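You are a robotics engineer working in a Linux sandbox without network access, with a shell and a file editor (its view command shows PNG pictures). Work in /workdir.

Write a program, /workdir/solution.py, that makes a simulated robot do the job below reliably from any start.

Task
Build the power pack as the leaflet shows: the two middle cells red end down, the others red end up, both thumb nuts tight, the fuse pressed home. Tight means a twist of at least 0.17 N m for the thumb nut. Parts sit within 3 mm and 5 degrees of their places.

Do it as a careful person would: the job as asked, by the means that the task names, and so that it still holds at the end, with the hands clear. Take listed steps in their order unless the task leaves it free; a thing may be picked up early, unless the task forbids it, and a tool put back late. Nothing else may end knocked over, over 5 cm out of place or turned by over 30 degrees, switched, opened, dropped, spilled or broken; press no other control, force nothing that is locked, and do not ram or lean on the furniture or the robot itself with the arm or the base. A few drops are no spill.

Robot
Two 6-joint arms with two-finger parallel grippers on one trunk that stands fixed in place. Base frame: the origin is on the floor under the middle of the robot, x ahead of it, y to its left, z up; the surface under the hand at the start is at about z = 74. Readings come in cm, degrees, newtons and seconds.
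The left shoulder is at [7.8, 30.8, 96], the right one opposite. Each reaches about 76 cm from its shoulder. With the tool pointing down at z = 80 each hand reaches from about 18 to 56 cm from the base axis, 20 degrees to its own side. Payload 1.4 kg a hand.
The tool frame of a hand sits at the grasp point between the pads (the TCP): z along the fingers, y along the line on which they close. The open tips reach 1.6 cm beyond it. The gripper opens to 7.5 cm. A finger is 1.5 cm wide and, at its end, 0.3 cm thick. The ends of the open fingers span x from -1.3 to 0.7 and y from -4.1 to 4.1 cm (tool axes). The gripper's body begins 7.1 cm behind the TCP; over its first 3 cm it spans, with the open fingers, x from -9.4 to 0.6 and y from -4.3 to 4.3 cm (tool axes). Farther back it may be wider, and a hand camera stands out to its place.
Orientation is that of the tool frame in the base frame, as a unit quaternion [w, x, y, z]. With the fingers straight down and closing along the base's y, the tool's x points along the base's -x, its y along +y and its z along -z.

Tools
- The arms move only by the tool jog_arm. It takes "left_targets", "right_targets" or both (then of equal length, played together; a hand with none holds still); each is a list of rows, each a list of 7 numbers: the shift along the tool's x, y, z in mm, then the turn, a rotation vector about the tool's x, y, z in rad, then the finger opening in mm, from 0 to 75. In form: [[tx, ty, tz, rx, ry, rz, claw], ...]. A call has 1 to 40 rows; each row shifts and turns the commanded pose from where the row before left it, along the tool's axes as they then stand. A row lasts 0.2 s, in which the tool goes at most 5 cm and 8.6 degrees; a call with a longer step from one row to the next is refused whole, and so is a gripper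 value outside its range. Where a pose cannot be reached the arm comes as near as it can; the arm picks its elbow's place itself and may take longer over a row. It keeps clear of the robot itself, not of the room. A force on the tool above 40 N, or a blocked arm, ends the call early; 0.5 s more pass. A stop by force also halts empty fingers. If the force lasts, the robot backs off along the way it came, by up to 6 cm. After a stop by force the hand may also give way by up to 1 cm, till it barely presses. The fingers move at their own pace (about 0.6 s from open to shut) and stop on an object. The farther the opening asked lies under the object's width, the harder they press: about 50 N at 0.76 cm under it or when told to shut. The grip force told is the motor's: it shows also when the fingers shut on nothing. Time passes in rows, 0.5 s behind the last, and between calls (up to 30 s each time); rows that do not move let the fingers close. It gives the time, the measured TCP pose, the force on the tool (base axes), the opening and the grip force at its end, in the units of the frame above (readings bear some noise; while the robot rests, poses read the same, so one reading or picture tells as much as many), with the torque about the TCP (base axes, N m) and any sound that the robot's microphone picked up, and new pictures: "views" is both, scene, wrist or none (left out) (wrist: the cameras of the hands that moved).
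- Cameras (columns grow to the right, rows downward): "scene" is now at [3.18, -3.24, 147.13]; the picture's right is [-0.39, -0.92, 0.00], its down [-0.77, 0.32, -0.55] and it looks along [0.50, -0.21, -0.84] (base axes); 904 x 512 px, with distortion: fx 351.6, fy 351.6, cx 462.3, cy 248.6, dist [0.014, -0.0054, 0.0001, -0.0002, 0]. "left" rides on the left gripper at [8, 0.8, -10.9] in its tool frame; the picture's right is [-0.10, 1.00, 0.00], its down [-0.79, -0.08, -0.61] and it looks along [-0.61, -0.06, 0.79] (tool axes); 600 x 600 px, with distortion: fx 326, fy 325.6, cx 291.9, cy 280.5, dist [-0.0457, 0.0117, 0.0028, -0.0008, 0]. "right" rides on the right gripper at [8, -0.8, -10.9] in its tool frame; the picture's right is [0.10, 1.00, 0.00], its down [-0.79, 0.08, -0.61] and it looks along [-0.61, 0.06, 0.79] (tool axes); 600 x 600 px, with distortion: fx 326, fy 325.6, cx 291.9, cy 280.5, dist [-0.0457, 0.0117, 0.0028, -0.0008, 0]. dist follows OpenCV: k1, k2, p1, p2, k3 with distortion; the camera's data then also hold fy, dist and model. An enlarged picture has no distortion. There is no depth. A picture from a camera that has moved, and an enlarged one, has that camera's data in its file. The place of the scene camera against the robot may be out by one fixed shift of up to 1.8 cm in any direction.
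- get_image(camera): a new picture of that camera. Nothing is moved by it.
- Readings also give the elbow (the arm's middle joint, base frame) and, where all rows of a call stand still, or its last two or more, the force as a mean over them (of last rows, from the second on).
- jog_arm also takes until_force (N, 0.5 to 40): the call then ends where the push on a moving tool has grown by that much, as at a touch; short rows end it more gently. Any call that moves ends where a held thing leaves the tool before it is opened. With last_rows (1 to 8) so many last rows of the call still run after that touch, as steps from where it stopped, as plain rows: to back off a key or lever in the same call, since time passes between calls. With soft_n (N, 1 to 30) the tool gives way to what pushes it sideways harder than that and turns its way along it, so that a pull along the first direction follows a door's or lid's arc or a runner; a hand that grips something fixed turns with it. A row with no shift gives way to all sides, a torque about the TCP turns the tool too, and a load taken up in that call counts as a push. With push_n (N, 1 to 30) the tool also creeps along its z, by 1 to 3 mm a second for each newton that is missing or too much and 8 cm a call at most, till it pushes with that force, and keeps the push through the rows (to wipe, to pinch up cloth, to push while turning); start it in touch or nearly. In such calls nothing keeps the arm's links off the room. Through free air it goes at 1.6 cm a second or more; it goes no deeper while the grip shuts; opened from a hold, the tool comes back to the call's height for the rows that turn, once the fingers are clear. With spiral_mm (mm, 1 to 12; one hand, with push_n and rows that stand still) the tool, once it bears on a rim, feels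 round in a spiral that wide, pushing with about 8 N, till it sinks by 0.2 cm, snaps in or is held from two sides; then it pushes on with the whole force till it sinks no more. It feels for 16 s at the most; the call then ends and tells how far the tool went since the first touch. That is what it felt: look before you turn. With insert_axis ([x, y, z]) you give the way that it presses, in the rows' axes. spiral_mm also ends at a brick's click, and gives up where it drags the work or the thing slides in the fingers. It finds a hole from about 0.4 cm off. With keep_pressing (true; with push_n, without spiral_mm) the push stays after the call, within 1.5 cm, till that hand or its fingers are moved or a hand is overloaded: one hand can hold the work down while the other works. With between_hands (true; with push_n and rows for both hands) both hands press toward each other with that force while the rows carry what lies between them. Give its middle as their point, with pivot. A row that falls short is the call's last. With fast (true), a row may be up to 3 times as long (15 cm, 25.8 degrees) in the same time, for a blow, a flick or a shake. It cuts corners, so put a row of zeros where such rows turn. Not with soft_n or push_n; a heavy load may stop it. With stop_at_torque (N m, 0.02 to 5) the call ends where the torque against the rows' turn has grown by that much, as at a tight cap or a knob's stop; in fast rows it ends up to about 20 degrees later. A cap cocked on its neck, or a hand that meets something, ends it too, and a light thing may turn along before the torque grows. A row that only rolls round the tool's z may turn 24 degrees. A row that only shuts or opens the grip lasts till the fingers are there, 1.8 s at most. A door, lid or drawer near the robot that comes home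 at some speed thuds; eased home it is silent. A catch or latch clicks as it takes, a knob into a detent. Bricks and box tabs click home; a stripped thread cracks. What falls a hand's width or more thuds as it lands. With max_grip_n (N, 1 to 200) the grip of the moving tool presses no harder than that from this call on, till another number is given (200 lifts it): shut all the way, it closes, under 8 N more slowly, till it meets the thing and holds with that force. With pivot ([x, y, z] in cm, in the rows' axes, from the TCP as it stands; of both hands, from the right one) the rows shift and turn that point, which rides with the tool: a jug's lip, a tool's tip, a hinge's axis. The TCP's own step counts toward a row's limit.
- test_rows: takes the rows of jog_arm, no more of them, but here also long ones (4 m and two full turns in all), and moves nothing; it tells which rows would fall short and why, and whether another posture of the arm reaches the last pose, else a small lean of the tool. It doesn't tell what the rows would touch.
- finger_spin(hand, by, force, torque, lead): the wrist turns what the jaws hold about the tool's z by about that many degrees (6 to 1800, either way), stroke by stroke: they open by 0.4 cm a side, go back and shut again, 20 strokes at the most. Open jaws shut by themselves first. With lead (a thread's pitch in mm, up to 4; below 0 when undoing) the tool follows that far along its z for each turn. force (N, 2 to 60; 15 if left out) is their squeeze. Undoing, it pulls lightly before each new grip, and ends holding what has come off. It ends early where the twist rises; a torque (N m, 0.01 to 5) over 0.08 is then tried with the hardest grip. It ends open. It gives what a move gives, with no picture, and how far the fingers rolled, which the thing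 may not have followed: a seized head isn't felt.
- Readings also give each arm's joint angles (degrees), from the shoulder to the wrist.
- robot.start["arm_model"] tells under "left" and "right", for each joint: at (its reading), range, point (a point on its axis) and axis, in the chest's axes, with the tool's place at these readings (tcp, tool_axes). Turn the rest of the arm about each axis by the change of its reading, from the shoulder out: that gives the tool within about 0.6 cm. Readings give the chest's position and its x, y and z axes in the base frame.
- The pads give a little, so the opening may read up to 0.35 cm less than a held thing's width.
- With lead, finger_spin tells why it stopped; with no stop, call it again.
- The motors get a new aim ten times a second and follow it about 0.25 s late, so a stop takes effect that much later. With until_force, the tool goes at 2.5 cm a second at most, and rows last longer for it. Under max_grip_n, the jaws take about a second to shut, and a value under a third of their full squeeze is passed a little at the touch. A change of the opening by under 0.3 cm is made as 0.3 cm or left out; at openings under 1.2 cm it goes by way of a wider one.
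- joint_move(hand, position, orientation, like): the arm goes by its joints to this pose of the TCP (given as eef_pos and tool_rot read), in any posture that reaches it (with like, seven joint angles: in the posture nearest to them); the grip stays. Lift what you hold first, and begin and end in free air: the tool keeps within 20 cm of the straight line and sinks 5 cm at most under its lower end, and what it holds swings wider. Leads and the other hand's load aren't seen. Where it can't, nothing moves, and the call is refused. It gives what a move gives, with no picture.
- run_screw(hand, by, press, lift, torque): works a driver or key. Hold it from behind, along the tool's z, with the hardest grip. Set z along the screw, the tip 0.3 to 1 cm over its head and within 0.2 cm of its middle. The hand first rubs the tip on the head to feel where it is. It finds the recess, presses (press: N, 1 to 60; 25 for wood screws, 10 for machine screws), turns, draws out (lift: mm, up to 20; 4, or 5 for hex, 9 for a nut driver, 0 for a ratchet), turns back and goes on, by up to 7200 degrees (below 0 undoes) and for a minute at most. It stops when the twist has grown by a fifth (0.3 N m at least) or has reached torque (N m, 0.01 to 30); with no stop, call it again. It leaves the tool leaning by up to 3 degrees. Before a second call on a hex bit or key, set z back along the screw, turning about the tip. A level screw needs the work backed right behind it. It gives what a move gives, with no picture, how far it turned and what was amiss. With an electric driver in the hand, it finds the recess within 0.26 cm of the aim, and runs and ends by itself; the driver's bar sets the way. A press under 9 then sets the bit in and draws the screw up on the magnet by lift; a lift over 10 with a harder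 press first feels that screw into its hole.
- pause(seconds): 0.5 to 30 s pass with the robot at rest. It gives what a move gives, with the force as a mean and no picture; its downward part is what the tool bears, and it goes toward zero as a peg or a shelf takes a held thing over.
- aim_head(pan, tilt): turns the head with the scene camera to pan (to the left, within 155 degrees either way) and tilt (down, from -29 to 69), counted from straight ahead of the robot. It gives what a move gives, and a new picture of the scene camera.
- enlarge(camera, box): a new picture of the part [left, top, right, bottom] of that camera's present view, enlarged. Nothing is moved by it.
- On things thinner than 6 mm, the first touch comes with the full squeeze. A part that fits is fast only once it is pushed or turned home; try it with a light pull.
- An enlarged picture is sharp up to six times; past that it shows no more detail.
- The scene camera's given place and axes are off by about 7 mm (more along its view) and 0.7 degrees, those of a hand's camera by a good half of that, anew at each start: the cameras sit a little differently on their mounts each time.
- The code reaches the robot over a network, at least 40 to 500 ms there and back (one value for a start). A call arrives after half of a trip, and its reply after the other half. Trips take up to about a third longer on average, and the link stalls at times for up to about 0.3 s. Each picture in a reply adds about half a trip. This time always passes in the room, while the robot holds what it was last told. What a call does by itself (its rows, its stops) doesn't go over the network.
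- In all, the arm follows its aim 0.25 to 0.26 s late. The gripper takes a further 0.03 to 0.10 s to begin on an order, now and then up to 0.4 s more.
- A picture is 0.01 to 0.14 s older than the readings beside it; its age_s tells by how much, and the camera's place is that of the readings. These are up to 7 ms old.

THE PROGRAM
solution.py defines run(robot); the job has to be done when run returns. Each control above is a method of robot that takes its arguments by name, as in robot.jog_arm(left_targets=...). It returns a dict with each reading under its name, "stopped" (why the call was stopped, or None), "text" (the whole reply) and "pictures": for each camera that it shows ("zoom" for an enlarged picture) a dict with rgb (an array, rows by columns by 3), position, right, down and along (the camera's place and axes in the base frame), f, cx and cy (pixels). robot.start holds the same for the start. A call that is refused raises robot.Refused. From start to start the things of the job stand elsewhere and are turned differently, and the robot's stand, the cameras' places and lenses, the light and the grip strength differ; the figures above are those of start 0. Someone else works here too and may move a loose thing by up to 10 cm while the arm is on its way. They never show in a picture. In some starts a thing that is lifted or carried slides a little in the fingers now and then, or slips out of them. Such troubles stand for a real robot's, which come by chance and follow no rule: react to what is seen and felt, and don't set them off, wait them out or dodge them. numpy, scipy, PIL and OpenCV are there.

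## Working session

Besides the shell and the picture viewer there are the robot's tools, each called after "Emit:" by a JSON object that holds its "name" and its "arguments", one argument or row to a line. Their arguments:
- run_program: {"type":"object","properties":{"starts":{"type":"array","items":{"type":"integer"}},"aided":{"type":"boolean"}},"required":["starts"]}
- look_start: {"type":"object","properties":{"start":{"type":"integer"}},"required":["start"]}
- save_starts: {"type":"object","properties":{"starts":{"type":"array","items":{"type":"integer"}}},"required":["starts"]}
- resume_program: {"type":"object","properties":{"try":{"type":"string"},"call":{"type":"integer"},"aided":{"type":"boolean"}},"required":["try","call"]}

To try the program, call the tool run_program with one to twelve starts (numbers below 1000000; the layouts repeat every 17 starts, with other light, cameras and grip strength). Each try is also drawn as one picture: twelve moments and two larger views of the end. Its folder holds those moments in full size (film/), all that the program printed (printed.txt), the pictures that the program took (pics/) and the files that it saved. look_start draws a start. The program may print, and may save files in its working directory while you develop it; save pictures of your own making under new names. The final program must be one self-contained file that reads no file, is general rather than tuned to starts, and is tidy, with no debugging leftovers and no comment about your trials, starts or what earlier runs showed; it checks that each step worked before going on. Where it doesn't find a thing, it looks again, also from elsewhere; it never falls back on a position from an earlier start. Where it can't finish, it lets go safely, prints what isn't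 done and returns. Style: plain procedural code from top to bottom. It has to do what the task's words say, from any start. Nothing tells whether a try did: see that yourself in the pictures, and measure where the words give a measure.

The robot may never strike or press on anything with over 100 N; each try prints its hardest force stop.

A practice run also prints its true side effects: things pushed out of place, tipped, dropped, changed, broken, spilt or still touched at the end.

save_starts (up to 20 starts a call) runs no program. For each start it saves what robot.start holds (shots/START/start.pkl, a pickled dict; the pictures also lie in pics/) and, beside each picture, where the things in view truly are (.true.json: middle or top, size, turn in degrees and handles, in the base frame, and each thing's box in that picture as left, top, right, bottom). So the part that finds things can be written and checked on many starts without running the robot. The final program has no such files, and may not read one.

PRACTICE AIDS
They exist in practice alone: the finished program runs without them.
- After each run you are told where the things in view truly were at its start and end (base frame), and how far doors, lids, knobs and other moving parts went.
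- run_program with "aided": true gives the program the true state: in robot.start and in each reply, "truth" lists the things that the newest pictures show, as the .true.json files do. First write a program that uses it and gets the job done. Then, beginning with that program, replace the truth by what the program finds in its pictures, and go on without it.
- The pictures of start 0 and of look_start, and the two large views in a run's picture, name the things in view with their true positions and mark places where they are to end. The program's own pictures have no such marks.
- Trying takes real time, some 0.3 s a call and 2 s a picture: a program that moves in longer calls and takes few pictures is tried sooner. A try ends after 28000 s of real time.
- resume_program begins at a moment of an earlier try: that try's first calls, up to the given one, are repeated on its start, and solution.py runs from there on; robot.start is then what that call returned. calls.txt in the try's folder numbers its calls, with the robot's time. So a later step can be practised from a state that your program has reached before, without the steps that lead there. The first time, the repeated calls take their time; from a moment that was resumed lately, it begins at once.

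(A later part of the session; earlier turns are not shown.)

```bash
cd /workdir/dev; cat src/a_math.py src/b_vision.py src/c_models.py
```

```text
import contextlib
import functools
import itertools

import numpy as np
import cv2
from scipy.optimize import least_squares
from scipy.spatial import ConvexHull
from scipy.spatial.transform import Rotation

UP = np.array([0.0, 0.0, 1.0])
TABLE = 74.0


# ----------------------------------------------------------------------------- poses (cm, degrees)

def rot(v):
    return cv2.Rodrigues(np.array(v, float).reshape(3, 1))[0]


def rotvec(R):
    return Rotation.from_matrix(R).as_rotvec()


def rx(degrees):
    c, s = np.cos(np.radians(degrees)), np.sin(np.radians(degrees))
    return np.array([[1, 0, 0], [0, c, -s], [0, s, c]])


def ry(degrees):
    c, s = np.cos(np.radians(degrees)), np.sin(np.radians(degrees))
    return np.array([[c, 0, s], [0, 1, 0], [-s, 0, c]])


def rz(degrees):
    c, s = np.cos(np.radians(degrees)), np.sin(np.radians(degrees))
    return np.array([[c, -s, 0], [s, c, 0], [0, 0, 1]])


def pose(R=None, p=(0, 0, 0)):
    T = np.eye(4)
    if R is not None:
        T[:3, :3] = R
    T[:3, 3] = p
    return T


def inv(T):
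    return pose(T[:3, :3].T, -T[:3, :3].T @ T[:3, 3])


def rigid(T):
    """A pose freed of rounding errors."""
    return pose(rot(rotvec(T[:3, :3])), T[:3, 3])


def move_points(T, points):
    return np.asarray(points, float) @ T[:3, :3].T + T[:3, 3]


def lifted(T, height, up=UP):
    return pose(p=height * up) @ T


def unit(v):
    return v / np.maximum(np.linalg.norm(v, axis=-1, keepdims=True), 1e-9)


# ----------------------------------------------------------------------------- shapes

def outline_box(hx, hy, r=0.0, at=(0, 0)):
    """Corners of a rectangle with rounded corners, counter-clockwise."""
    points = []
    for k, (sx, sy) in enumerate(((1, 1), (-1, 1), (-1, -1), (1, -1))):
        for a in np.linspace(0, np.pi / 2, 5 if r else 1) + k * np.pi / 2:
            points.append((at[0] + sx * (hx - r) + r * np.cos(a), at[1] + sy * (hy - r) + r * np.sin(a)))
    return np.array(points)


def outline_disc(r, at=(0, 0), n=28, phase=0.0):
    a = phase + np.arange(n) * 2 * np.pi / n
    return np.c_[np.cos(a), np.sin(a)] * r * (1.004 if n > 12 else 1) + at


def prism(outline, z0, z1, colour, holes=(), bevel=0.0, step=0.2):
    """An upright convex solid with round through holes: its planes and sample points on its edges."""
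    side = np.roll(outline, -1, 0) - outline
    length = np.linalg.norm(side, axis=1)
    along = np.c_[side / length[:, None], np.zeros(len(side))]
    normal = np.c_[along[:, 1], -along[:, 0], along[:, 2]]
    planes = np.r_[np.c_[normal, (normal[:, :2] * outline).sum(1)], [(0, 0, 1, z1), (0, 0, -1, -z0)]]
    edges = []
    for k in range(len(outline)):
        n = max(1, round(length[k] / step))
        for t in (np.arange(n) + 0.5) / n:
            for z, cap in ((z0, -UP), (z1, UP)):
                point = np.r_[outline[k] + t * side[k], z] - bevel * (normal[k] + cap)
                edges.append(np.r_[point, along[k], normal[k], cap, bevel])
        n = round((z1 - z0) / step)
        for t in (np.arange(n) + 0.5) / max(n, 1):
            edges.append(np.r_[outline[k], z0 + t * (z1 - z0), UP, normal[k], normal[k - 1], 0])
    for x, y, r in holes:
        for a in np.arange(0, 2 * np.pi, 2 * np.pi / max(12, round(2 * np.pi * r / step))):
            out = np.array([np.cos(a), np.sin(a), 0])
            edges.append(np.r_[np.r_[x, y, z1] + r * out, np.cross(UP, out), UP, -UP - 1e-3 * out, 0])
    middle = np.r_[outline.mean(0), (z0 + z1) / 2]
    corners = np.r_[np.c_[outline, np.full(len(outline), z0)], np.c_[outline, np.full(len(outline), z1)]]
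    return dict(planes=planes, edges=np.array(edges), colour=colour, holes=holes, z=(z0, z1), frame=np.eye(4),
                corners=corners, middle=middle, radius=np.linalg.norm(corners - middle, axis=1).max())


def hull(corners, colour="none", step=0.6):
    """A convex solid by its corners. Without a colour it only hides things and takes up room."""
    corners = np.array(corners, float)
    mesh = ConvexHull(corners)
    edges = []
    for face, others in enumerate(mesh.neighbors):
        for k, other in enumerate(others):
            n1, n2 = mesh.equations[[face, other], :3]
            a, b = corners[sorted(np.delete(mesh.simplices[face], k))]
            n = round(np.linalg.norm(b - a) / step) if face < other and n1 @ n2 < 0.9999 else 0
            edges += [np.r_[a + (b - a) * (i + 0.5) / n, unit(b - a), n1, n2, 0] for i in range(n)]
    planes = np.unique(mesh.equations.round(6), axis=0) * (1, 1, 1, -1)
    middle = corners.mean(0)
    return dict(planes=planes, edges=np.reshape(edges, (-1, 13)), colour=colour, holes=(), frame=np.eye(4),
                corners=corners, middle=middle, radius=np.linalg.norm(corners - middle, axis=1).max())


def placed(shape, T):
    return [dict(s, frame=T @ s["frame"]) for s in shape]


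def cast(shape, rays):
    """For unit rays from the origin: the distance to the first solid that each meets, and its index."""
    near, which = np.full(len(rays), np.inf), np.full(len(rays), -1)
    for k, s in enumerate(shape):
        back = inv(s["frame"])
        eye, d = back[:3, 3], rays @ back[:3, :3].T
        to = s["middle"] - eye
        ids = np.flatnonzero(to @ to - (d @ to) ** 2 < s["radius"] ** 2)
        if not len(ids):
            continue
        d = d[ids]
        slope = d @ s["planes"][:, :3].T
        t = (s["planes"][:, 3] - s["planes"][:, :3] @ eye) / np.where(abs(slope) < 1e-9, 1e-9, slope)
        t_in, t_out = np.where(slope < 0, t, -np.inf).max(1), np.where(slope >= 0, t, np.inf).min(1)
        hit = (t_in < t_out) & (t_in > 0)
        for x, y, r in s["holes"]:
            a, b = (eye[:2] + d[:, :2] * u[:, None] - (x, y) for u in (t_in, t_out))
            inside = np.hypot(*a.T) < r
            hit &= ~(inside & (np.hypot(*b.T) < r))
            t_in = np.where(inside, t_out - 1e-3, t_in)
        hit &= t_in < near[ids]
        near[ids[hit]], which[ids[hit]] = t_in[hit], k
    return near, which


def contour(shape, T, others=()):
    """The visible outline of a shape at pose T in the camera's frame, among other solids in that frame.

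    Gives points and outward directions in the shape's frame, and the colour on either side."""
    own = placed(shape, T)
    points, outward, owner = [], [], []
    for k, s in enumerate(own):
        e, R = s["edges"], s["frame"][:3, :3]
        if not len(e) or s["colour"] == "none":
            continue
        p = move_points(s["frame"], e[:, :3])
        n1, n2 = e[:, 6:9] @ R.T, e[:, 9:12] @ R.T
        keep = (n1 * p).sum(1) * (n2 * p).sum(1) < 0
        out = unit(np.cross(e[keep, 3:6] @ R.T, p[keep]))
        out *= np.sign((out * (n1 + n2)[keep]).sum(1))[:, None]
        points.append(p[keep] + out * e[keep, 12:13])
        outward.append(out)
        owner.append(np.full(keep.sum(), k))
    p, out, owner = np.concatenate(points), np.concatenate(outward), np.concatenate(owner)
    scene = own + list(others)
    colours = np.array([COLOURS.index(s["colour"]) for s in scene] + [0])
    depth = np.linalg.norm(p, axis=1)
    _, inner = cast(scene, unit(p - 0.05 * out))
    beyond, outer = cast(scene, unit(p + 0.1 * out))
    keep = (inner == owner) & (beyond > depth - 0.3) & (p[:, 2] > 1)
    rim = outer == owner
    keep &= np.where(rim, colours[owner] != COLOURS.index("black"), colours[outer] != colours[owner])
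    return move_points(inv(T), p[keep]), out[keep] @ T[:3, :3], colours[owner][keep], colours[outer][keep]


# ----------------------------------------------------------------------------- pictures

COLOURS = ["none", "black", "white", "grey", "red", "orange", "brass", "green", "blue", "wood"]
HUES = {"red": (2, 15, 0.26), "orange": (33, 15, 0.2), "brass": (62, 24, 0.12), "green": (148, 35, 0.11),
        "blue": (-122, 35, 0.12), "wood": (46, 22, 0.08)}


def tint(rgb):
    """Red less green and green less blue, whatever the brightness."""
    return -np.diff(rgb, axis=-1) / (rgb.sum(-1, keepdims=True) + 20)


def likeness(rgb):
    """How much each pixel looks like each of COLOURS, from 0 to 1. Greys are told apart by contrast alone."""
    total, (u, v) = rgb.sum(-1) + 20, np.moveaxis(tint(rgb), -1, 0)
    strength, hue = np.hypot(u, v), np.degrees(np.arctan2(v, u))
    plain = np.clip((0.2 - strength) / 0.1, 0, 1)
    maps = [np.ones_like(total), np.clip((330 - total) / 120, 0, 1) * np.maximum(plain, total < 90), plain, plain]
    for name in COLOURS[4:]:
        middle, width, full = HUES[name]
        off = abs((hue - middle + 180) % 360 - 180)
        maps.append(np.clip(2 - off / width * 1.3, 0, 1) * np.clip(1.5 * strength / full - 0.5, 0, 1))
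    brass = COLOURS.index("brass")
    maps[brass] = np.maximum(maps[brass], np.clip((rgb[..., :2].min(-1) - 215) / 25, 0, 1))
    return np.stack(maps, -1).astype(np.float32)


def project(picture, p):
    return p[..., :2] / np.maximum(p[..., 2:], 0.1) * picture["f"] + (picture["cx"], picture["cy"])


def sample(image, uv):
    """Bilinear samples of an image at an array of pixel places of shape (rows, columns, 2)."""
    return cv2.remap(image, uv.astype(np.float32), None, cv2.INTER_LINEAR, borderMode=cv2.BORDER_REPLICATE)


def step_match(inside, outside, colour, behind):
    """How well pairs of colours across an edge agree with the expected ones, from 0 to 1."""
    a, b = likeness(inside), likeness(outside)
    pick = lambda maps, c: np.take_along_axis(maps, np.broadcast_to(c[..., None], maps.shape[:-1] + (1,)), -1)[..., 0]
    brighter = np.log((inside.sum(-1) + 20) / (outside.sum(-1) + 20))
    change = np.linalg.norm(inside - outside, axis=-1) / (inside.sum(-1) + outside.sum(-1) + 40)
    hue_step = np.maximum(1.3 * (1 - pick(b, colour)), np.linalg.norm(tint(inside) - tint(outside), axis=-1) / 0.07 - 0.6)
    contrast = np.select([colour == 1, colour == 2, (colour == 3) | (colour == behind)],
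                         [-brighter / 0.45, brighter / 0.18, change / 0.06], hue_step)
    contrast = np.where((colour <= 3) & (behind > 3), np.maximum(contrast, pick(b, behind) - pick(a, behind)), contrast)
    return pick(a, colour) * np.clip(contrast, 0, 1) * np.where(behind > 3, 0.4 + 0.6 * pick(b, behind), 1)


def edge_candidates(picture, uv, normal, colour, behind, reach):
    """Along each normal: the offsets in pixels of the three steps that fit best, and their merits."""
    gap = picture["gap"]
    s = np.arange(-reach - gap - 1, reach + gap + 2)
    profile = sample(picture["image"], uv[:, None] + s[None, :, None] * normal[:, None])
    slope = np.linalg.norm(profile[:, 2:] - profile[:, :-2], axis=-1)[:, gap - 1:len(s) - gap - 1]
    before, here, after = slope[:, :-2], slope[:, 1:-1], slope[:, 2:]
    inside, outside = profile[:, 1:-2 * gap - 1], profile[:, 2 * gap + 1:-1]
    merit = step_match(inside, outside, colour[:, None], behind[:, None])
    merit *= (here >= before) & (here > after)
    merit *= np.clip(here / (0.25 * np.linalg.norm(inside - outside, axis=-1) + 4), 0, 1) ** 2
    offset = s[gap + 1:-gap - 1] + 0.5 * (after - before) / np.maximum(2 * here - before - after, 1e-3)
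    best = np.argsort(-merit, 1)[:, :3]
    return np.take_along_axis(offset, best, 1), np.take_along_axis(merit, best, 1)


def in_picture(picture, uv, margin=3):
    h, w = picture["image"].shape[:2]
    return (uv[..., 0] > margin) & (uv[..., 1] > margin) & (uv[..., 0] < w - margin) & (uv[..., 1] < h - margin)


def nudge(T, d):
    return T @ pose(rot(d[3:]), d[:3])


def difference(A, B):
    """The nudge that takes A to B."""
    D = inv(A) @ B
    return np.r_[D[:3, 3], rotvec(D[:3, :3])]


def refine(picture, shape, T, prior, spread, others=(), reach=0.5):
    """Fits a shape's pose in the camera's frame to the edges in a picture.

    The pose is expected at prior, give or take spread (cm and degrees, in the shape's own axes).
    Gives the pose, the share of the outline that was found, and the number of outline points."""
    stiffness = np.diag(1 / np.r_[spread[:3], np.radians(spread[3:])] ** 2)
    scale = picture["f"] / np.linalg.norm(T[:3, 3])
    fine = max(0.8, 0.025 * scale)
    for span in (max(reach * scale, 4), max(0.4 * reach * scale, 4), 3 * fine + 1):
        points, out, colour, behind = contour(shape, T, others)
        p = move_points(T, points)
        uv = project(picture, p)
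        keep = in_picture(picture, uv)
        if keep.sum() < 12:
            return T, 0.0, int(keep.sum())
        points, uv = points[keep], uv[keep]
        normal = unit(project(picture, p[keep] + 0.01 * out[keep] @ T[:3, :3].T) - uv)
        offset, merit = edge_candidates(picture, uv, normal, colour[keep], behind[keep], int(np.ceil(span)))
        for sigma in np.geomspace(max(span / 2, fine), max(span / 6, fine), 6):
            p = move_points(T, points)
            miss = offset - ((project(picture, p) - uv) * normal).sum(1)[:, None]
            weight = merit * np.exp(-0.5 * (miss / sigma) ** 2)
            found = weight.max(1)
            weight /= weight.sum(1, keepdims=True) + 0.15
            g = picture["f"] / p[:, 2:] * np.c_[normal, -(normal * p[:, :2]).sum(1) / p[:, 2]] @ T[:3, :3]
            J = np.c_[g, np.cross(points, g)]
            trust = 0.5 / sigma ** 2
            H = trust * J.T @ (J * weight.sum(1)[:, None]) + stiffness
            T = nudge(T, np.linalg.solve(H, trust * J.T @ (weight * miss).sum(1) + stiffness @ difference(T, prior)))
    return T, float(np.minimum(found / 0.5, 1).mean()), len(points)


def search(picture, shape, starts, shifts, others=(), slack=0.2, keep=3):
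    """Slides a shape's outline over a picture. starts are poses and shifts are vectors, in the camera's frame.

    Gives the best few poses that differ from each other, each with its score."""
    blur = 0.35 * slack * picture["f"] / np.linalg.norm(starts[0][:3, 3])
    image = cv2.GaussianBlur(picture["image"], (0, 0), max(blur, 0.5))
    results = []
    for T in starts:
        points, out, colour, behind = contour(shape, T, [s for s in others if s["colour"] != "none"])
        if len(points) < 12:
            continue
        ids = np.linspace(0, len(points) - 1, min(len(points), 110)).astype(int)
        p, out = move_points(T, points[ids]), out[ids] @ T[:3, :3].T
        inner, outer = (project(picture, shifts[:, None] + p + side * slack * out) for side in (-1, 1))
        match = step_match(sample(image, inner), sample(image, outer), colour[ids][None], behind[ids][None])
        seen = in_picture(picture, inner)
        if "covered" in picture:
            seen &= sample(picture["covered"], inner) < 0.5
        score = (match * seen).sum(1) / np.maximum(seen.sum(1), 0.6 * len(ids))
        results += [(float(score[k]), pose(p=shifts[k]) @ T) for k in np.argsort(-score)[:keep * 4]]
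    best = []
    for score, T in sorted(results, key=lambda r: -r[0]):
        apart = [difference(T, B) for _, B in best]
        if len(best) < keep and all(np.linalg.norm(d[:3]) > 4 * slack or np.linalg.norm(d[3:]) > 0.3 for d in apart):
            best.append((score, T))
    return best


def camera_frame(picture):
    return rigid(pose(np.array([picture["right"], picture["down"], picture["along"]]).T, picture["position"]))


def prepare(picture):
    """Readies a picture without distortion for fitting."""
    rgb = picture["rgb"].astype(np.float32)
    small = rgb[::6, ::6].reshape(-1, 3)
    grey = small[(np.ptp(small, axis=1) < 0.25 * small.max(1)) & (small.min(1) > 60) & (small.max(1) < 235)]
    cast_of = np.median(grey / grey.mean(1, keepdims=True), 0) if len(grey) > 200 else np.ones(3)
    return dict(image=cv2.GaussianBlur(rgb / cast_of.astype(np.float32), (0, 0), 0.8), gap=3,
                frame=camera_frame(picture), f=picture["f"], cx=picture["cx"], cy=picture["cy"])


# ----------------------------------------------------------------------------- the parts
# Each part's frame sits in the middle of its underside, with z up and x along the pack.

COLUMN, ROW, POST = 2.7, 1.7, 5.61
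SOCKETS = [(i * COLUMN, j * ROW) for i in (0, -1, 1) for j in (1, -1)]
POSTS = [(-POST, 0), (POST, 0)]


def decal(outline, z, colour, step=0.2):
    return prism(outline, z, z + 0.01, colour, step=step)


def white_plate(outline, height, holes):
    """Only the top of a white plate stands out from the table; its sides are in shade."""
    return [prism(outline, 0, height - 0.02, "none", holes), prism(outline, height - 0.02, height, "white", holes)]


BASE = [prism(outline_box(8.13, 4.42), 0, 1.1, "none"), decal(outline_box(8.115, 4.405), 1.11, "white", 0.3),
        prism(outline_box(4.29, 3.08, 0.37), 1.12, 2.6, "black", [(x, y, 1.0) for x, y in SOCKETS]),
        prism(outline_box(0.77, 1.27, 0.15, (7.41, 0)), 1.12, 2.31, "brass", bevel=0.12)]
BASE += [decal(outline_disc(0.62, at), 1.2, "white") for at in SOCKETS]
BASE += [prism(outline_disc(0.647, at, 6, np.pi / 6), 1.12, 6.25, "brass") for at in POSTS]
BASE += [prism(outline_disc(0.3, at, 16), 6.25, 9.87, "grey", bevel=0.08) for at in POSTS]
BASE += [decal(outline_box(*arm, at=(x, -3.8)), 1.12, "red") for x in (-COLUMN, COLUMN)
         for arm in ((0.415, 0.108), (0.108, 0.415))]
CELL = [prism(outline_disc(0.92), 0, 5.25, "green", bevel=0.05),
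        prism(outline_disc(0.92), 5.25, 6.5, "red", bevel=0.05),
        decal(outline_disc(0.415), 6.5, "grey"), decal(outline_disc(0.73), -0.01, "grey")]
FRAME = white_plate(outline_box(6.61, 2.985, 0.42), 0.8, [(*at, 0.965) for at in SOCKETS] + [(*at, 0.345) for at in POSTS])
WIDE = [prism(outline_box(2.6, 2.95, 0.5), 0, 1.2, "blue", bevel=0.03), decal(outline_box(2.01, 2.26), 1.2, "orange")]
NARROW = [prism(outline_box(1.25, 2.95, 0.5), 0, 1.2, "red", bevel=0.03), decal(outline_box(0.66, 2.26), 1.2, "orange")]
BOARD = [prism(outline_box(6.59, 2.485), 1.3, 1.6, "green", [(x, y, 0.378) for x, y in POSTS]),
         prism(outline_box(1.69, 0.585), 1.6, 2.87, "black"),
         prism(outline_box(1.085, 0.435, at=(-2.51, -1.85)), 1.6, 2.39, "white")]
BOARD += [prism(outline_box(0.4, 0.45, at=(x, 1.66)), 1.6, 1.82, "black") for x in (-0.6, 0.6, 1.8, 3.0)]
BOARD += [prism(outline_disc(0.6, at, 8), 0, 1.3, "none", [(*at, 0.378)]) for at in POSTS]
NUT = [prism(outline_disc(1.205), 0.43, 1.39, "brass", [(0, 0, 0.34)], step=0.15),
       prism(outline_disc(0.6, n=8), 0, 0.43, "none")]
FUSE = [prism(outline_box(1.44, 0.45, 0.1), 1.19, 3.3, "orange", bevel=0.08, step=0.15)]
FUSE += [prism(outline_box(0.41, 0.03, at=(x, 0)), 0, 1.19, "grey", step=0.15) for x in (-0.83, 0.83)]
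HOLDER = white_plate(outline_box(6.6, 4.6, 0.5), 1.6, [(x, y, 1.0) for x in (-4.6, 0, 4.6) for y in (-2.7, 2.7)])
REST = [prism(outline_box(8.75, 3.5), 0, 0.5, "wood", step=0.4),
        prism(outline_box(0.48, 3.2, at=(-6.6, 0)), 0.5, 1.6, "wood", step=0.4),
        prism(outline_box(0.48, 3.2, at=(1.4, 0)), 0.5, 1.6, "wood", step=0.4),
        prism(outline_box(0.9, 1.8, at=(6.85, 0)), 0.5, 2.1, "wood", step=0.4)]
LEAFLET = placed([prism(outline_box(15.1, 21.1, at=(15.1, 0)), -0.1, 0, "white", step=0.8)], pose(ry(-60)))
LEAFLET += [hull([(x, y, z) for x, z in ((0.4, 0), (15.5, 26), (24, 26), (24, 0)) for y in (-21, 21)], step=1.5)]


# ----------------------------------------------------------------------------- the hand

TIP = 1.5
FINGER = [(TIP, -0.45, 0.65, 0.27), (-1.2, -2.7, 0.68, 0.72), (-4.2, -5.3, 0.7, 2.1), (-7.1, -8.8, 0.7, 2.1)]


def block(xs, ys, zs):
    return hull([(x, y, z) for x in xs for y in ys for z in zs])


def fingers(opening, pad=0.0):
    """The fingers in the tool's frame, grown by pad."""
    return [hull([(x, side * (opening / 2 + y), z + pad * (z > 0)) for z, x0, x1, thick in levels
                  for x in (x0 - pad, x1 + pad) for y in (-pad, thick + pad)])
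            for side in (-1, 1) for levels in zip(FINGER, FINGER[1:])]


def fingertips():
    """The faces that make the outline of the wide open fingers, as the hand's camera sees it."""
    solids = []
    for side in (-1, 1):
        inner = ((0.65, 1.4), (-0.41, 1.4), (-1.61, 0.1), (-4.23, -3.9), (0.65, -3.9))
        solids.append(hull([(x, side * y, z) for x, z in inner for y in (3.765, 3.785)], "black", 0.08))
        for edge in (((1.4, 0.25), (-0.94, 0.67), (-3.9, 0.67)), ((0.06, 0.1), (-3.9, 1.88))):
            solids.append(hull([(x, side * (3.765 + y), z) for z, thick in edge for y in (0.01, thick)
                                for x in (0.62, 0.64)], "black", 0.08))
    return [dict(s, edges=s["edges"][s["edges"][:, 2] > -2.9]) for s in solids]


PALM = [block((-9.8, 1.2), (-5.2, 5.2), (-6.2, -10.2))]
WRIST = [block((6.3, 10), (-2.7, 2.7), (-9.2, -13.4)), block((-1, 8), (-1.5, 1.5), (-10, -14)),
         block((-8.4, -0.4), (-4, 4), (-10, -17)), block((-9.9, 1.1), (-5.5, 5.5), (-14, -28))]
ROBOT_PLATE = [block((-10, 17), (-48, 48), (81.5, 86.5))]
```

```bash
cd /workdir/dev; cat src/h_plan.py
```

```text
# ----------------------------------------------------------------------------- grips

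def grips(R, floor, width, leans, flips=(0,), final=False):
    """Ways to hold a part. R has z toward the hand and y along the closing; the fingertips end at the point floor.

    Each grip gives the tool's pose in the part's frame."""
    ways = []
    for flip, lean in itertools.product(flips, leans):
        hand = pointing(flip, lean)
        lowest = min((hand @ (x, 0, TIP))[2] for x in FINGER[0][1:3])
        tool_pose = pose(R, floor) @ pose(hand, (-(hand @ (0, 0, TIP - 0.3))[0], 0, -lowest))
        ways.append(dict(tool=tool_pose, up=R[:, 2], width=width, lean=lean, final=final and -15 < lean < 35,
                         cost=(abs(lean - 4) / 25) ** 2, doubt=0.0))
    return ways


LEANS = (0, 10, 20, 30, 40, -10, -20, -30)
UPRIGHT, ACROSS, OVERTURNED = np.eye(3), rz(90), rx(180)
GRIPS = {
    "base": [dict(g, up=-g["tool"][:3, 2]) for x, y in POSTS
             for g in grips(UPRIGHT, (x, y, 3.3), 1.12, (10, 20, 30, 40), range(30, 390, 60))],
    "cell": grips(UPRIGHT, (0, 0, 4.7), 1.84, LEANS, final=True) + grips(OVERTURNED, (0, 0, 1.8), 1.84, LEANS, final=True)
            + [g for z in (1.4, 5.1, 3.25) for g in grips(ry(90), (-0.8, 0, z), 1.84, (0, 20, 40, -20), (0, 180))]
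            + grips(ry(90) @ ACROSS, (-0.5, 0, 3.25), 6.5, (10, 25, 40), (0, 180)),
    "frame": grips(UPRIGHT, (0, 0, 0), 5.94, LEANS, final=True),
    "wide cap": grips(UPRIGHT, (0, 0, 0.15), 5.9, LEANS, final=True) + grips(ACROSS, (0, 0, 0.15), 5.2, LEANS)
                + grips(OVERTURNED @ ACROSS, (0, 0, 1.05), 5.2, LEANS) + grips(OVERTURNED, (0, 0, 1.05), 5.9, LEANS),
    "narrow cap": grips(UPRIGHT, (0, 0, 0.15), 5.9, LEANS, final=True) + grips(ACROSS, (0, 0, 0.15), 2.5, LEANS)
                  + grips(OVERTURNED @ ACROSS, (0, 0, 1.05), 2.5, LEANS) + grips(OVERTURNED, (0, 0, 1.05), 5.9, LEANS),
    "board": grips(UPRIGHT, (0, 0, 1.85), 1.17, LEANS, (0, 180), True)
             + grips(ACROSS, (0, 0, 1.8), 3.38, LEANS, (0, 180), True),
    "nut": grips(UPRIGHT, (0, 0, 0.25), 2.38, LEANS, final=True) + grips(OVERTURNED, (0, 0, 1.27), 2.38, LEANS),
    "fuse": grips(rx(-90) @ ACROSS, (0, -0.45, 2.0), 2.88, LEANS, (0, 180))
            + grips(UPRIGHT, (0, 0, 2.0), 0.9, (0, 10, 20), final=True),
}
for ways in GRIPS.values():
    for number, way in enumerate(ways):
        way["name"] = number
PLAY = 1.4


def likenesses(kind, T, step=15):
    """The poses at which a part is the same as at T."""
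    return [T @ pose(rz(turn)) for turn in range(0, 360, KINDS[kind]["period"] or step)]


# ----------------------------------------------------------------------------- planning

ROBOT_BODY = moved(body_of(ROBOT_PLATE), np.eye(4))


@functools.lru_cache(None)
def kind_body(kind):
    return body_of([s for s in KINDS[kind]["shape"] if np.ptp(s["corners"][:, 2]) > 0.05])


def body_at(kind, T):
    return moved(kind_body(kind), T)


def other_arm(bench, arm):
    return bench["arms"][arm is bench["arms"][0]]


def without(things, skip):
    return [thing for thing in things if not any(thing is other for other in skip)]


def standing(bench, but=()):
    """The known things that are in no hand, but these."""
    return without(bench["things"], list(but) + [arm["held"] for arm in bench["arms"]])


def obstacles(bench, but=()):
    return [body_at(thing["kind"], thing["pose"]) for thing in standing(bench, but)] + [ROBOT_BODY]


def hand_at(T, opening):
    return moved(hand_body(round(min(opening, 7.5), 1)), T)


def arm_bodies(arm, T):
    """The hand at pose T and what it holds."""
    bodies = [hand_at(T, max(arm["width"], arm["claw"]))]
    return bodies + ([body_at(arm["held"]["kind"], T @ arm["hold"])] if arm["held"] else [])


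def strain(margin):
    """The cost of coming within so many degrees of a joint's limit."""
    return 4 / (min(margin, 25) + 2)


def stance(hand, kind, T, grip, around, play=PLAY, rise=3.5, near=None):
    """The best pose for a hand on a part at T with a grip, its fingers open by play; or None.

    Gives its cost, the part's pose that fits the grip, and the tool's pose. Near a pose already chosen, less room will do.
    A part that lies on top of something may be taken less deep."""
    options, least_margin, least_space = [], *((3, 0.15) if near is None else (0, 0.02))
    bottom = move_points(T, kind_body(kind)["points"])[:, 2].min()
    for A, shy in itertools.product(likenesses(kind, T), (0, 0.35)[:1 + (bottom > TABLE + 0.5 and play == PLAY)]):
        up = A[:3, :3] @ grip["up"]
        A = lifted(A, shy, up)
        if up[2] > 0.68 and room(hand, A @ grip["tool"]) > least_margin:
            margin = min(room(hand, lifted(A @ grip["tool"], height, up)) for height in (0, rise))
            change = 0 if near is None else np.linalg.norm(difference(near, A @ grip["tool"])[3:])
            cost = grip["cost"] + grip["doubt"] + strain(margin) + change + 3 * shy
            options += [(cost, A, up)] if margin > least_margin and change < 0.7 else []
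    best, floor = None, min(TABLE, bottom) - 0.15
    for cost, A, up in sorted(options, key=lambda option: option[0]):
        if best and cost >= best["cost"]:
            break
        body = hand_at(A @ grip["tool"], grip["width"] + play)
        space = gap(body, around, 1.2) if body["low"][2] > floor else 0
        if space > least_space and gap(moved(body, pose(p=rise * up)), around, 1.0) > least_space:
            cost += 0.25 / space
            if not best or cost < best["cost"]:
                best = dict(cost=cost, hand=hand, grip=grip, part=A, tool=A @ grip["tool"], up=up)
    return best


@functools.lru_cache(None)
def meetings(kind, giver, give, take):
    """The easiest poses at which a part can pass from one hand's grip to the other's. The grips are told by name."""
    give, take, taker = GRIPS[kind][give], GRIPS[kind][take], OTHER[giver]
    holding, options = hand_at(give["tool"], give["width"] + 0.8), []
    turns = [turn for turn in likenesses(kind, np.eye(4), 30)
             if all(gap(hand_at(pose(p=back * turn[:3, :3] @ take["up"]) @ turn @ take["tool"], take["width"] + PLAY),
                        [holding], 1) > 0.45 for back in (0, 1.5, 3))]
    for x, swing, dip, roll in itertools.product((34, 39), (-30, -10, 10, 30), (-10, 5, 20, 40), range(0, 360, 30)):
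        A = pose(rz(swing + 90 * SIDE[taker]) @ ry(90 + dip) @ rz(roll), (x, 0, TABLE + 16))
        margin = room(giver, A)
        for turn in turns if margin > 8 else ():
            T = A @ inv(give["tool"])
            options.append((min(margin, room(taker, T @ turn @ take["tool"])), T, turn))
    return sorted((option for option in options if option[0] > 8), key=lambda option: -option[0])[:12]


def meeting(kind, giver, give, take, around):
    """Where two hands can pass a part from the grip give to the grip take, or None."""
    for _, T, turn in meetings(kind, giver, give["name"], take["name"]):
        for lift in (-3, 0, 3, 6, 9):
            P = pose(p=lift * UP) @ T
            back = pose(p=3 * (P @ turn)[:3, :3] @ take["up"])
            poses = [(giver, P @ give["tool"])] + [(OTHER[giver], A @ P @ turn @ take["tool"]) for A in (np.eye(4), back)]
            margin = min(room(hand, A) for hand, A in poses)
            if margin > 7 and all(body["low"][2] > TABLE + 3 and gap(body, around) > 2.5
                                  for body in (hand_at(A, 5) for _, A in poses)):
                return dict(part=P, turn=turn, take=take, cost=3 * strain(margin))
    return None


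def onward(job, hand, grip):
    """How a part gets to its seat from a grip of a hand: by this hand, or passed to the other. None if neither."""
    key = (hand, grip["name"])
    if key not in job["ways"]:
        way = next((s for s in job["seatings"] if s["hand"] == hand and s["grip"] is grip), None)
        takers = [s for s in job["seatings"] if s["hand"] != hand and s["grip"]["up"] @ grip["up"] < 0.5]
        for seating in takers if not way else ():
            if not way or 3.3 + seating["cost"] < way["cost"]:
                place = meeting(job["kind"], hand, grip, seating["grip"], job["around"])
                if place and (not way or 3 + seating["cost"] + place["cost"] < way["cost"]):
                    way = dict(cost=3 + seating["cost"] + place["cost"], meeting=place)
        job["ways"][key] = way
    return job["ways"][key]


def make_job(bench, kind, goal, rise, gone=()):
    """What is to be planned for a part that belongs at goal, once some things are gone: all ways to hold it there, the best first."""
    around = obstacles(bench, gone)
    seatings = [stance(hand, kind, goal, grip, around, 0.6, rise) for hand in SIDE for grip in GRIPS[kind] if grip["final"]]
    return dict(kind=kind, around=around, ways={}, seatings=sorted(filter(None, seatings), key=lambda s: s["cost"]))


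def best_pick(kind, T, around, job=None, hands=SIDE):
    """The best way to pick up a part at T, with what follows for the job counted in; or None."""
    picks = filter(None, (stance(hand, kind, T, grip, around) for hand in hands for grip in GRIPS[kind]))
    best = None
    for pick in sorted(picks, key=lambda p: p["cost"]):
        if best and pick["cost"] >= best["total"]:
            break
        way = job and onward(job, pick["hand"], pick["grip"])
        pick.update(total=pick["cost"] + (way["cost"] if way else 8 if job else 0), leads_on=bool(way))
        best = min(best or pick, pick, key=lambda p: p["total"])
    return best


def distance_from(mask):
    return cv2.distanceTransform(1 - mask, cv2.DIST_L2, 5) / MAP_SCALE


def free_ground(bench, part):
    """A map of how far each place on the table is from anything but this part, in cm."""
    taken = 1 - bench["bare"]
    for thing in standing(bench, [part]):
        footprint(corners_of(shape_of(thing), thing["pose"]), taken)
    taken[:, :int((20 - MAP_CORNER[0]) * MAP_SCALE)] = 1
    return distance_from(taken)


def on_map(chart, points):
    index = ((np.asarray(points)[..., :2] - MAP_CORNER) * MAP_SCALE).round().astype(int).clip(0, np.subtract(MAP_SIZE, 1))
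    return chart[index[..., 1], index[..., 0]]


# The room that a part is given on the table, from other things and from the ground that is reserved for the base.
ROOMY, SCANT, ANYWHERE = (1.8, 3.8), (1.2, 0.7), (0.7, -np.inf)


def resting_place(bench, part, hand, grip, job, margins):
    """Where a hand can put a part down: near by, with room around it, and so that the job can go on from there."""
    kind, around = part["kind"], obstacles(bench, [part])
    free = np.minimum(free_ground(bench, part) - margins[0], distance_from(bench["reserved"]) - margins[1])
    ways = [way["pose"][:3, :3] @ rz(turn) for way in KINDS[kind]["ways"] for turn in (0, 180)] + [UPRIGHT, OVERTURNED]
    flat = max(ways, key=lambda R: (R @ grip["up"])[2].round(2))
    points = kind_body(kind)["points"] @ flat.T
    offset = np.r_[-(points.min(0) + points.max(0))[:2] / 2, TABLE - points[:, 2].min()]
    places = np.array(list(itertools.product(np.arange(24, 62), np.arange(-50, 42), [0])))
    places = places[on_map(free, places) > np.ptp(points, axis=0)[:2].min() / 2]
    reaches = {side: np.hypot(places[:, 0] - 6, places[:, 1] - 30 * SIDE[side]) for side in SIDE}
    costs = (np.hypot(*(places - part["pose"][:3, 3])[:, :2].T) / 40 + np.maximum(reaches[hand] - 44, 0) / 4
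             + np.maximum(reaches[OTHER[hand]] - 44, 0) / (8 if job and not onward(job, hand, grip) else 60)
             + 4 / np.clip(on_map(free, places) + 1.8, 0.1, 8))
    best, tried = None, []
    for k in np.argsort(costs):
        if len(tried) == 10 or (best and best["leads_on"] and len(tried) > 1):
            break
        if any(np.linalg.norm(places[k] - p) < 5 for p in tried):
            continue
        yaws = [yaw for yaw in range(0, 360 if KINDS[kind]["period"] or flat[2, 2] ** 2 < 0.5 else 1, 15)
                if on_map(free, (points[::5] + offset) @ rz(yaw).T + places[k]).min() > 0]
        tried += [places[k]] * bool(yaws)
        puts = [stance(hand, kind, pose(rz(yaw), places[k]) @ pose(flat, offset), grip, around) for yaw in yaws]
        for put in sorted(filter(None, puts), key=lambda s: s["cost"])[::1 if job else 99]:
            again = best_pick(kind, put["part"], around, job)
            if again:
                put.update(total=costs[k] + put["cost"] + again["total"], leads_on=again["leads_on"] or not job)
                best = min(best or put, put, key=lambda s: s["total"])
    return best


def best_rest(bench, part, hand, grip, job, choices=(ROOMY, SCANT, ANYWHERE)):
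    """A resting place with as much room as can be had, but above all one from which the job can go on; or None."""
    best = None
    for rank, margins in enumerate(choices):
        put = None if best and (best["leads_on"] or margins is ANYWHERE) else resting_place(bench, part, hand, grip, job, margins)
        if put and (not best or put["leads_on"]):
            best = dict(put, total=put["total"] + 2 * rank)
    return best


def tips_on(R, point):
    """The tool's pose with the shut fingertips on a point."""
    return pose(R, point) @ pose(p=(-0.1, 0, -TIP))


def plan_drag(bench, part, limit):
    """A shift over the table after which a part can be picked up at a cost under limit, and a hand's pose on top of it."""
    kind, T, around, free = part["kind"], part["pose"], obstacles(bench, [part]), free_ground(bench, part)
    body, options = body_at(kind, T), []
    for shift in (length * rz(turn)[:, 0] for length in (3, 5, 8) for turn in range(0, 360, 30)):
        if on_map(free, body["points"] + shift).min() > 1 and all(
                gap(moved(body, pose(p=share * shift)), around, 1) > min(gap(body, around, 1), 0.6) - 0.1 for share in (0.15, 0.4, 0.7)):
            pick = best_pick(kind, pose(p=shift) @ T, around)
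            options += [(pick["total"] + np.linalg.norm(shift) / 10, shift)] if pick and pick["total"] < limit else []
    plumb = np.linspace(np.r_[middle_of(part)[:2], body["high"][2]], middle_of(part), 12)
    top = next((point for point in plumb if outside(body, point[None]) < 0.05), plumb[-1])
    for _, shift in sorted(options, key=lambda option: option[0])[:4]:
        touches = []
        for hand, yaw, lean, sway in itertools.product(SIDE, range(0, 360, 30), (15, 35, -5), (0, -15, 15)):
            A = tips_on(rz(yaw) @ rx(sway) @ pointing(0, lean), top)
            poses = [pose(p=place + height * UP) @ A for place in (0, shift) for height in (0, 2.5)]
            margin = min(room(hand, P) for P in poses)
            space = min(gap(hand_at(P, 0), around, 2) for P in poses) if margin > 4 else 0
            touches += [(strain(margin) + 1 / space + (abs(lean - 15) + abs(sway)) / 50, hand, A)] if space > 0.3 else []
        if touches:
            return (*min(touches, key=lambda touch: touch[0])[1:], shift)
    return None


def raised(hand, q, height):
    """Joint angles near q with the tool at no less than this height, drawn in as far as the reach asks."""
    T = forward(hand, q)
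    inward = unit(np.array([6 - T[0, 3], 30 * SIDE[hand] - T[1, 3], 0]))
    for pull in range(0, 16, 2):
        A = pose(p=max(height - T[2, 3], 0) * UP + pull * inward) @ T
        if room(hand, A) > 1:
            return inverse(hand, A)
    return q + (0, -max(height - T[2, 3], 0), 0, 0, 0, 0)


def backed(hand, q, distance):
    """Joint angles with the tool drawn back along its fingers, by this distance or as far as it reaches."""
    poses = [forward(hand, q) @ pose(p=-back * UP) for back in np.linspace(distance, 0, 4)]
    return next((inverse(hand, T) for T in poses if room(hand, T) > 1), q)


def detours(hand, start, goal):
    """The corners, in joint angles, of ways from start to goal: over the top, by the parking place, and round about."""
    for back, home in ((0, ()), (0, (park_pose(hand),)), (8, ())):
        a, b = (backed(hand, q, back) for q in (start, goal))
        for height in (0, 16, 24) if home else (0, 8, 12, 16, 20, 25, 30):
            yield start, a, raised(hand, a, TABLE + height), *home, raised(hand, b, TABLE + height), b, goal
    for swerve in np.random.default_rng(0).normal(0, 22, (150, 6)):
        by = np.clip((a + b) / 2 + swerve, LOW + 9, HIGH - 9)
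        if forward(hand, by)[2, 3] > TABLE + 16 and forward(hand, by)[0, 3] > 18:
            yield start, a, by, b, goal


def route(bench, arm, goal):
    """Joint angles along a way to the joint angles goal that keeps the hand and its load off everything."""
    hand, other = arm["hand"], other_arm(bench, arm)
    around = obstacles(bench) + arm_bodies(other, tool(other))

    def clearance(T):
        return min(min(gap(body, around), body["low"][2] - TABLE) for body in arm_bodies(arm, T))

    ends = [(T[:3, 3], clearance(T)) for T in (tool(arm), forward(hand, goal))]
    best = (-np.inf, None)
    for tried, corners in enumerate(map(np.array, detours(hand, arm["q"], goal))):
        for _ in range(2):
            cut = np.stack([0.8 * corners[:-1] + 0.2 * corners[1:], 0.2 * corners[:-1] + 0.8 * corners[1:]], 1)
            corners = np.r_[corners[:1], cut.reshape(-1, 6), corners[-1:]]
        path = [q for a, b in zip(corners, corners[1:]) if abs(a - b).max() > 1e-6 for q in between(a, b)] or [goal]
        spare = 0.0
        for q in path:
            T = forward(hand, q)
            needed = min(2.4, *(room_there - 0.2 + 0.25 * np.linalg.norm(T[:3, 3] - place) for place, room_there in ends))
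            spare = min(spare, clearance(T) - needed)
            if spare < best[0]:
                break
        best = max(best, (spare, path), key=lambda option: option[0])
        if best[0] >= (0 if tried < 16 else -0.7):
            break
    need(best[0] > -1.6, "there is no free way for the %s hand" % hand)
    return best[1]
```

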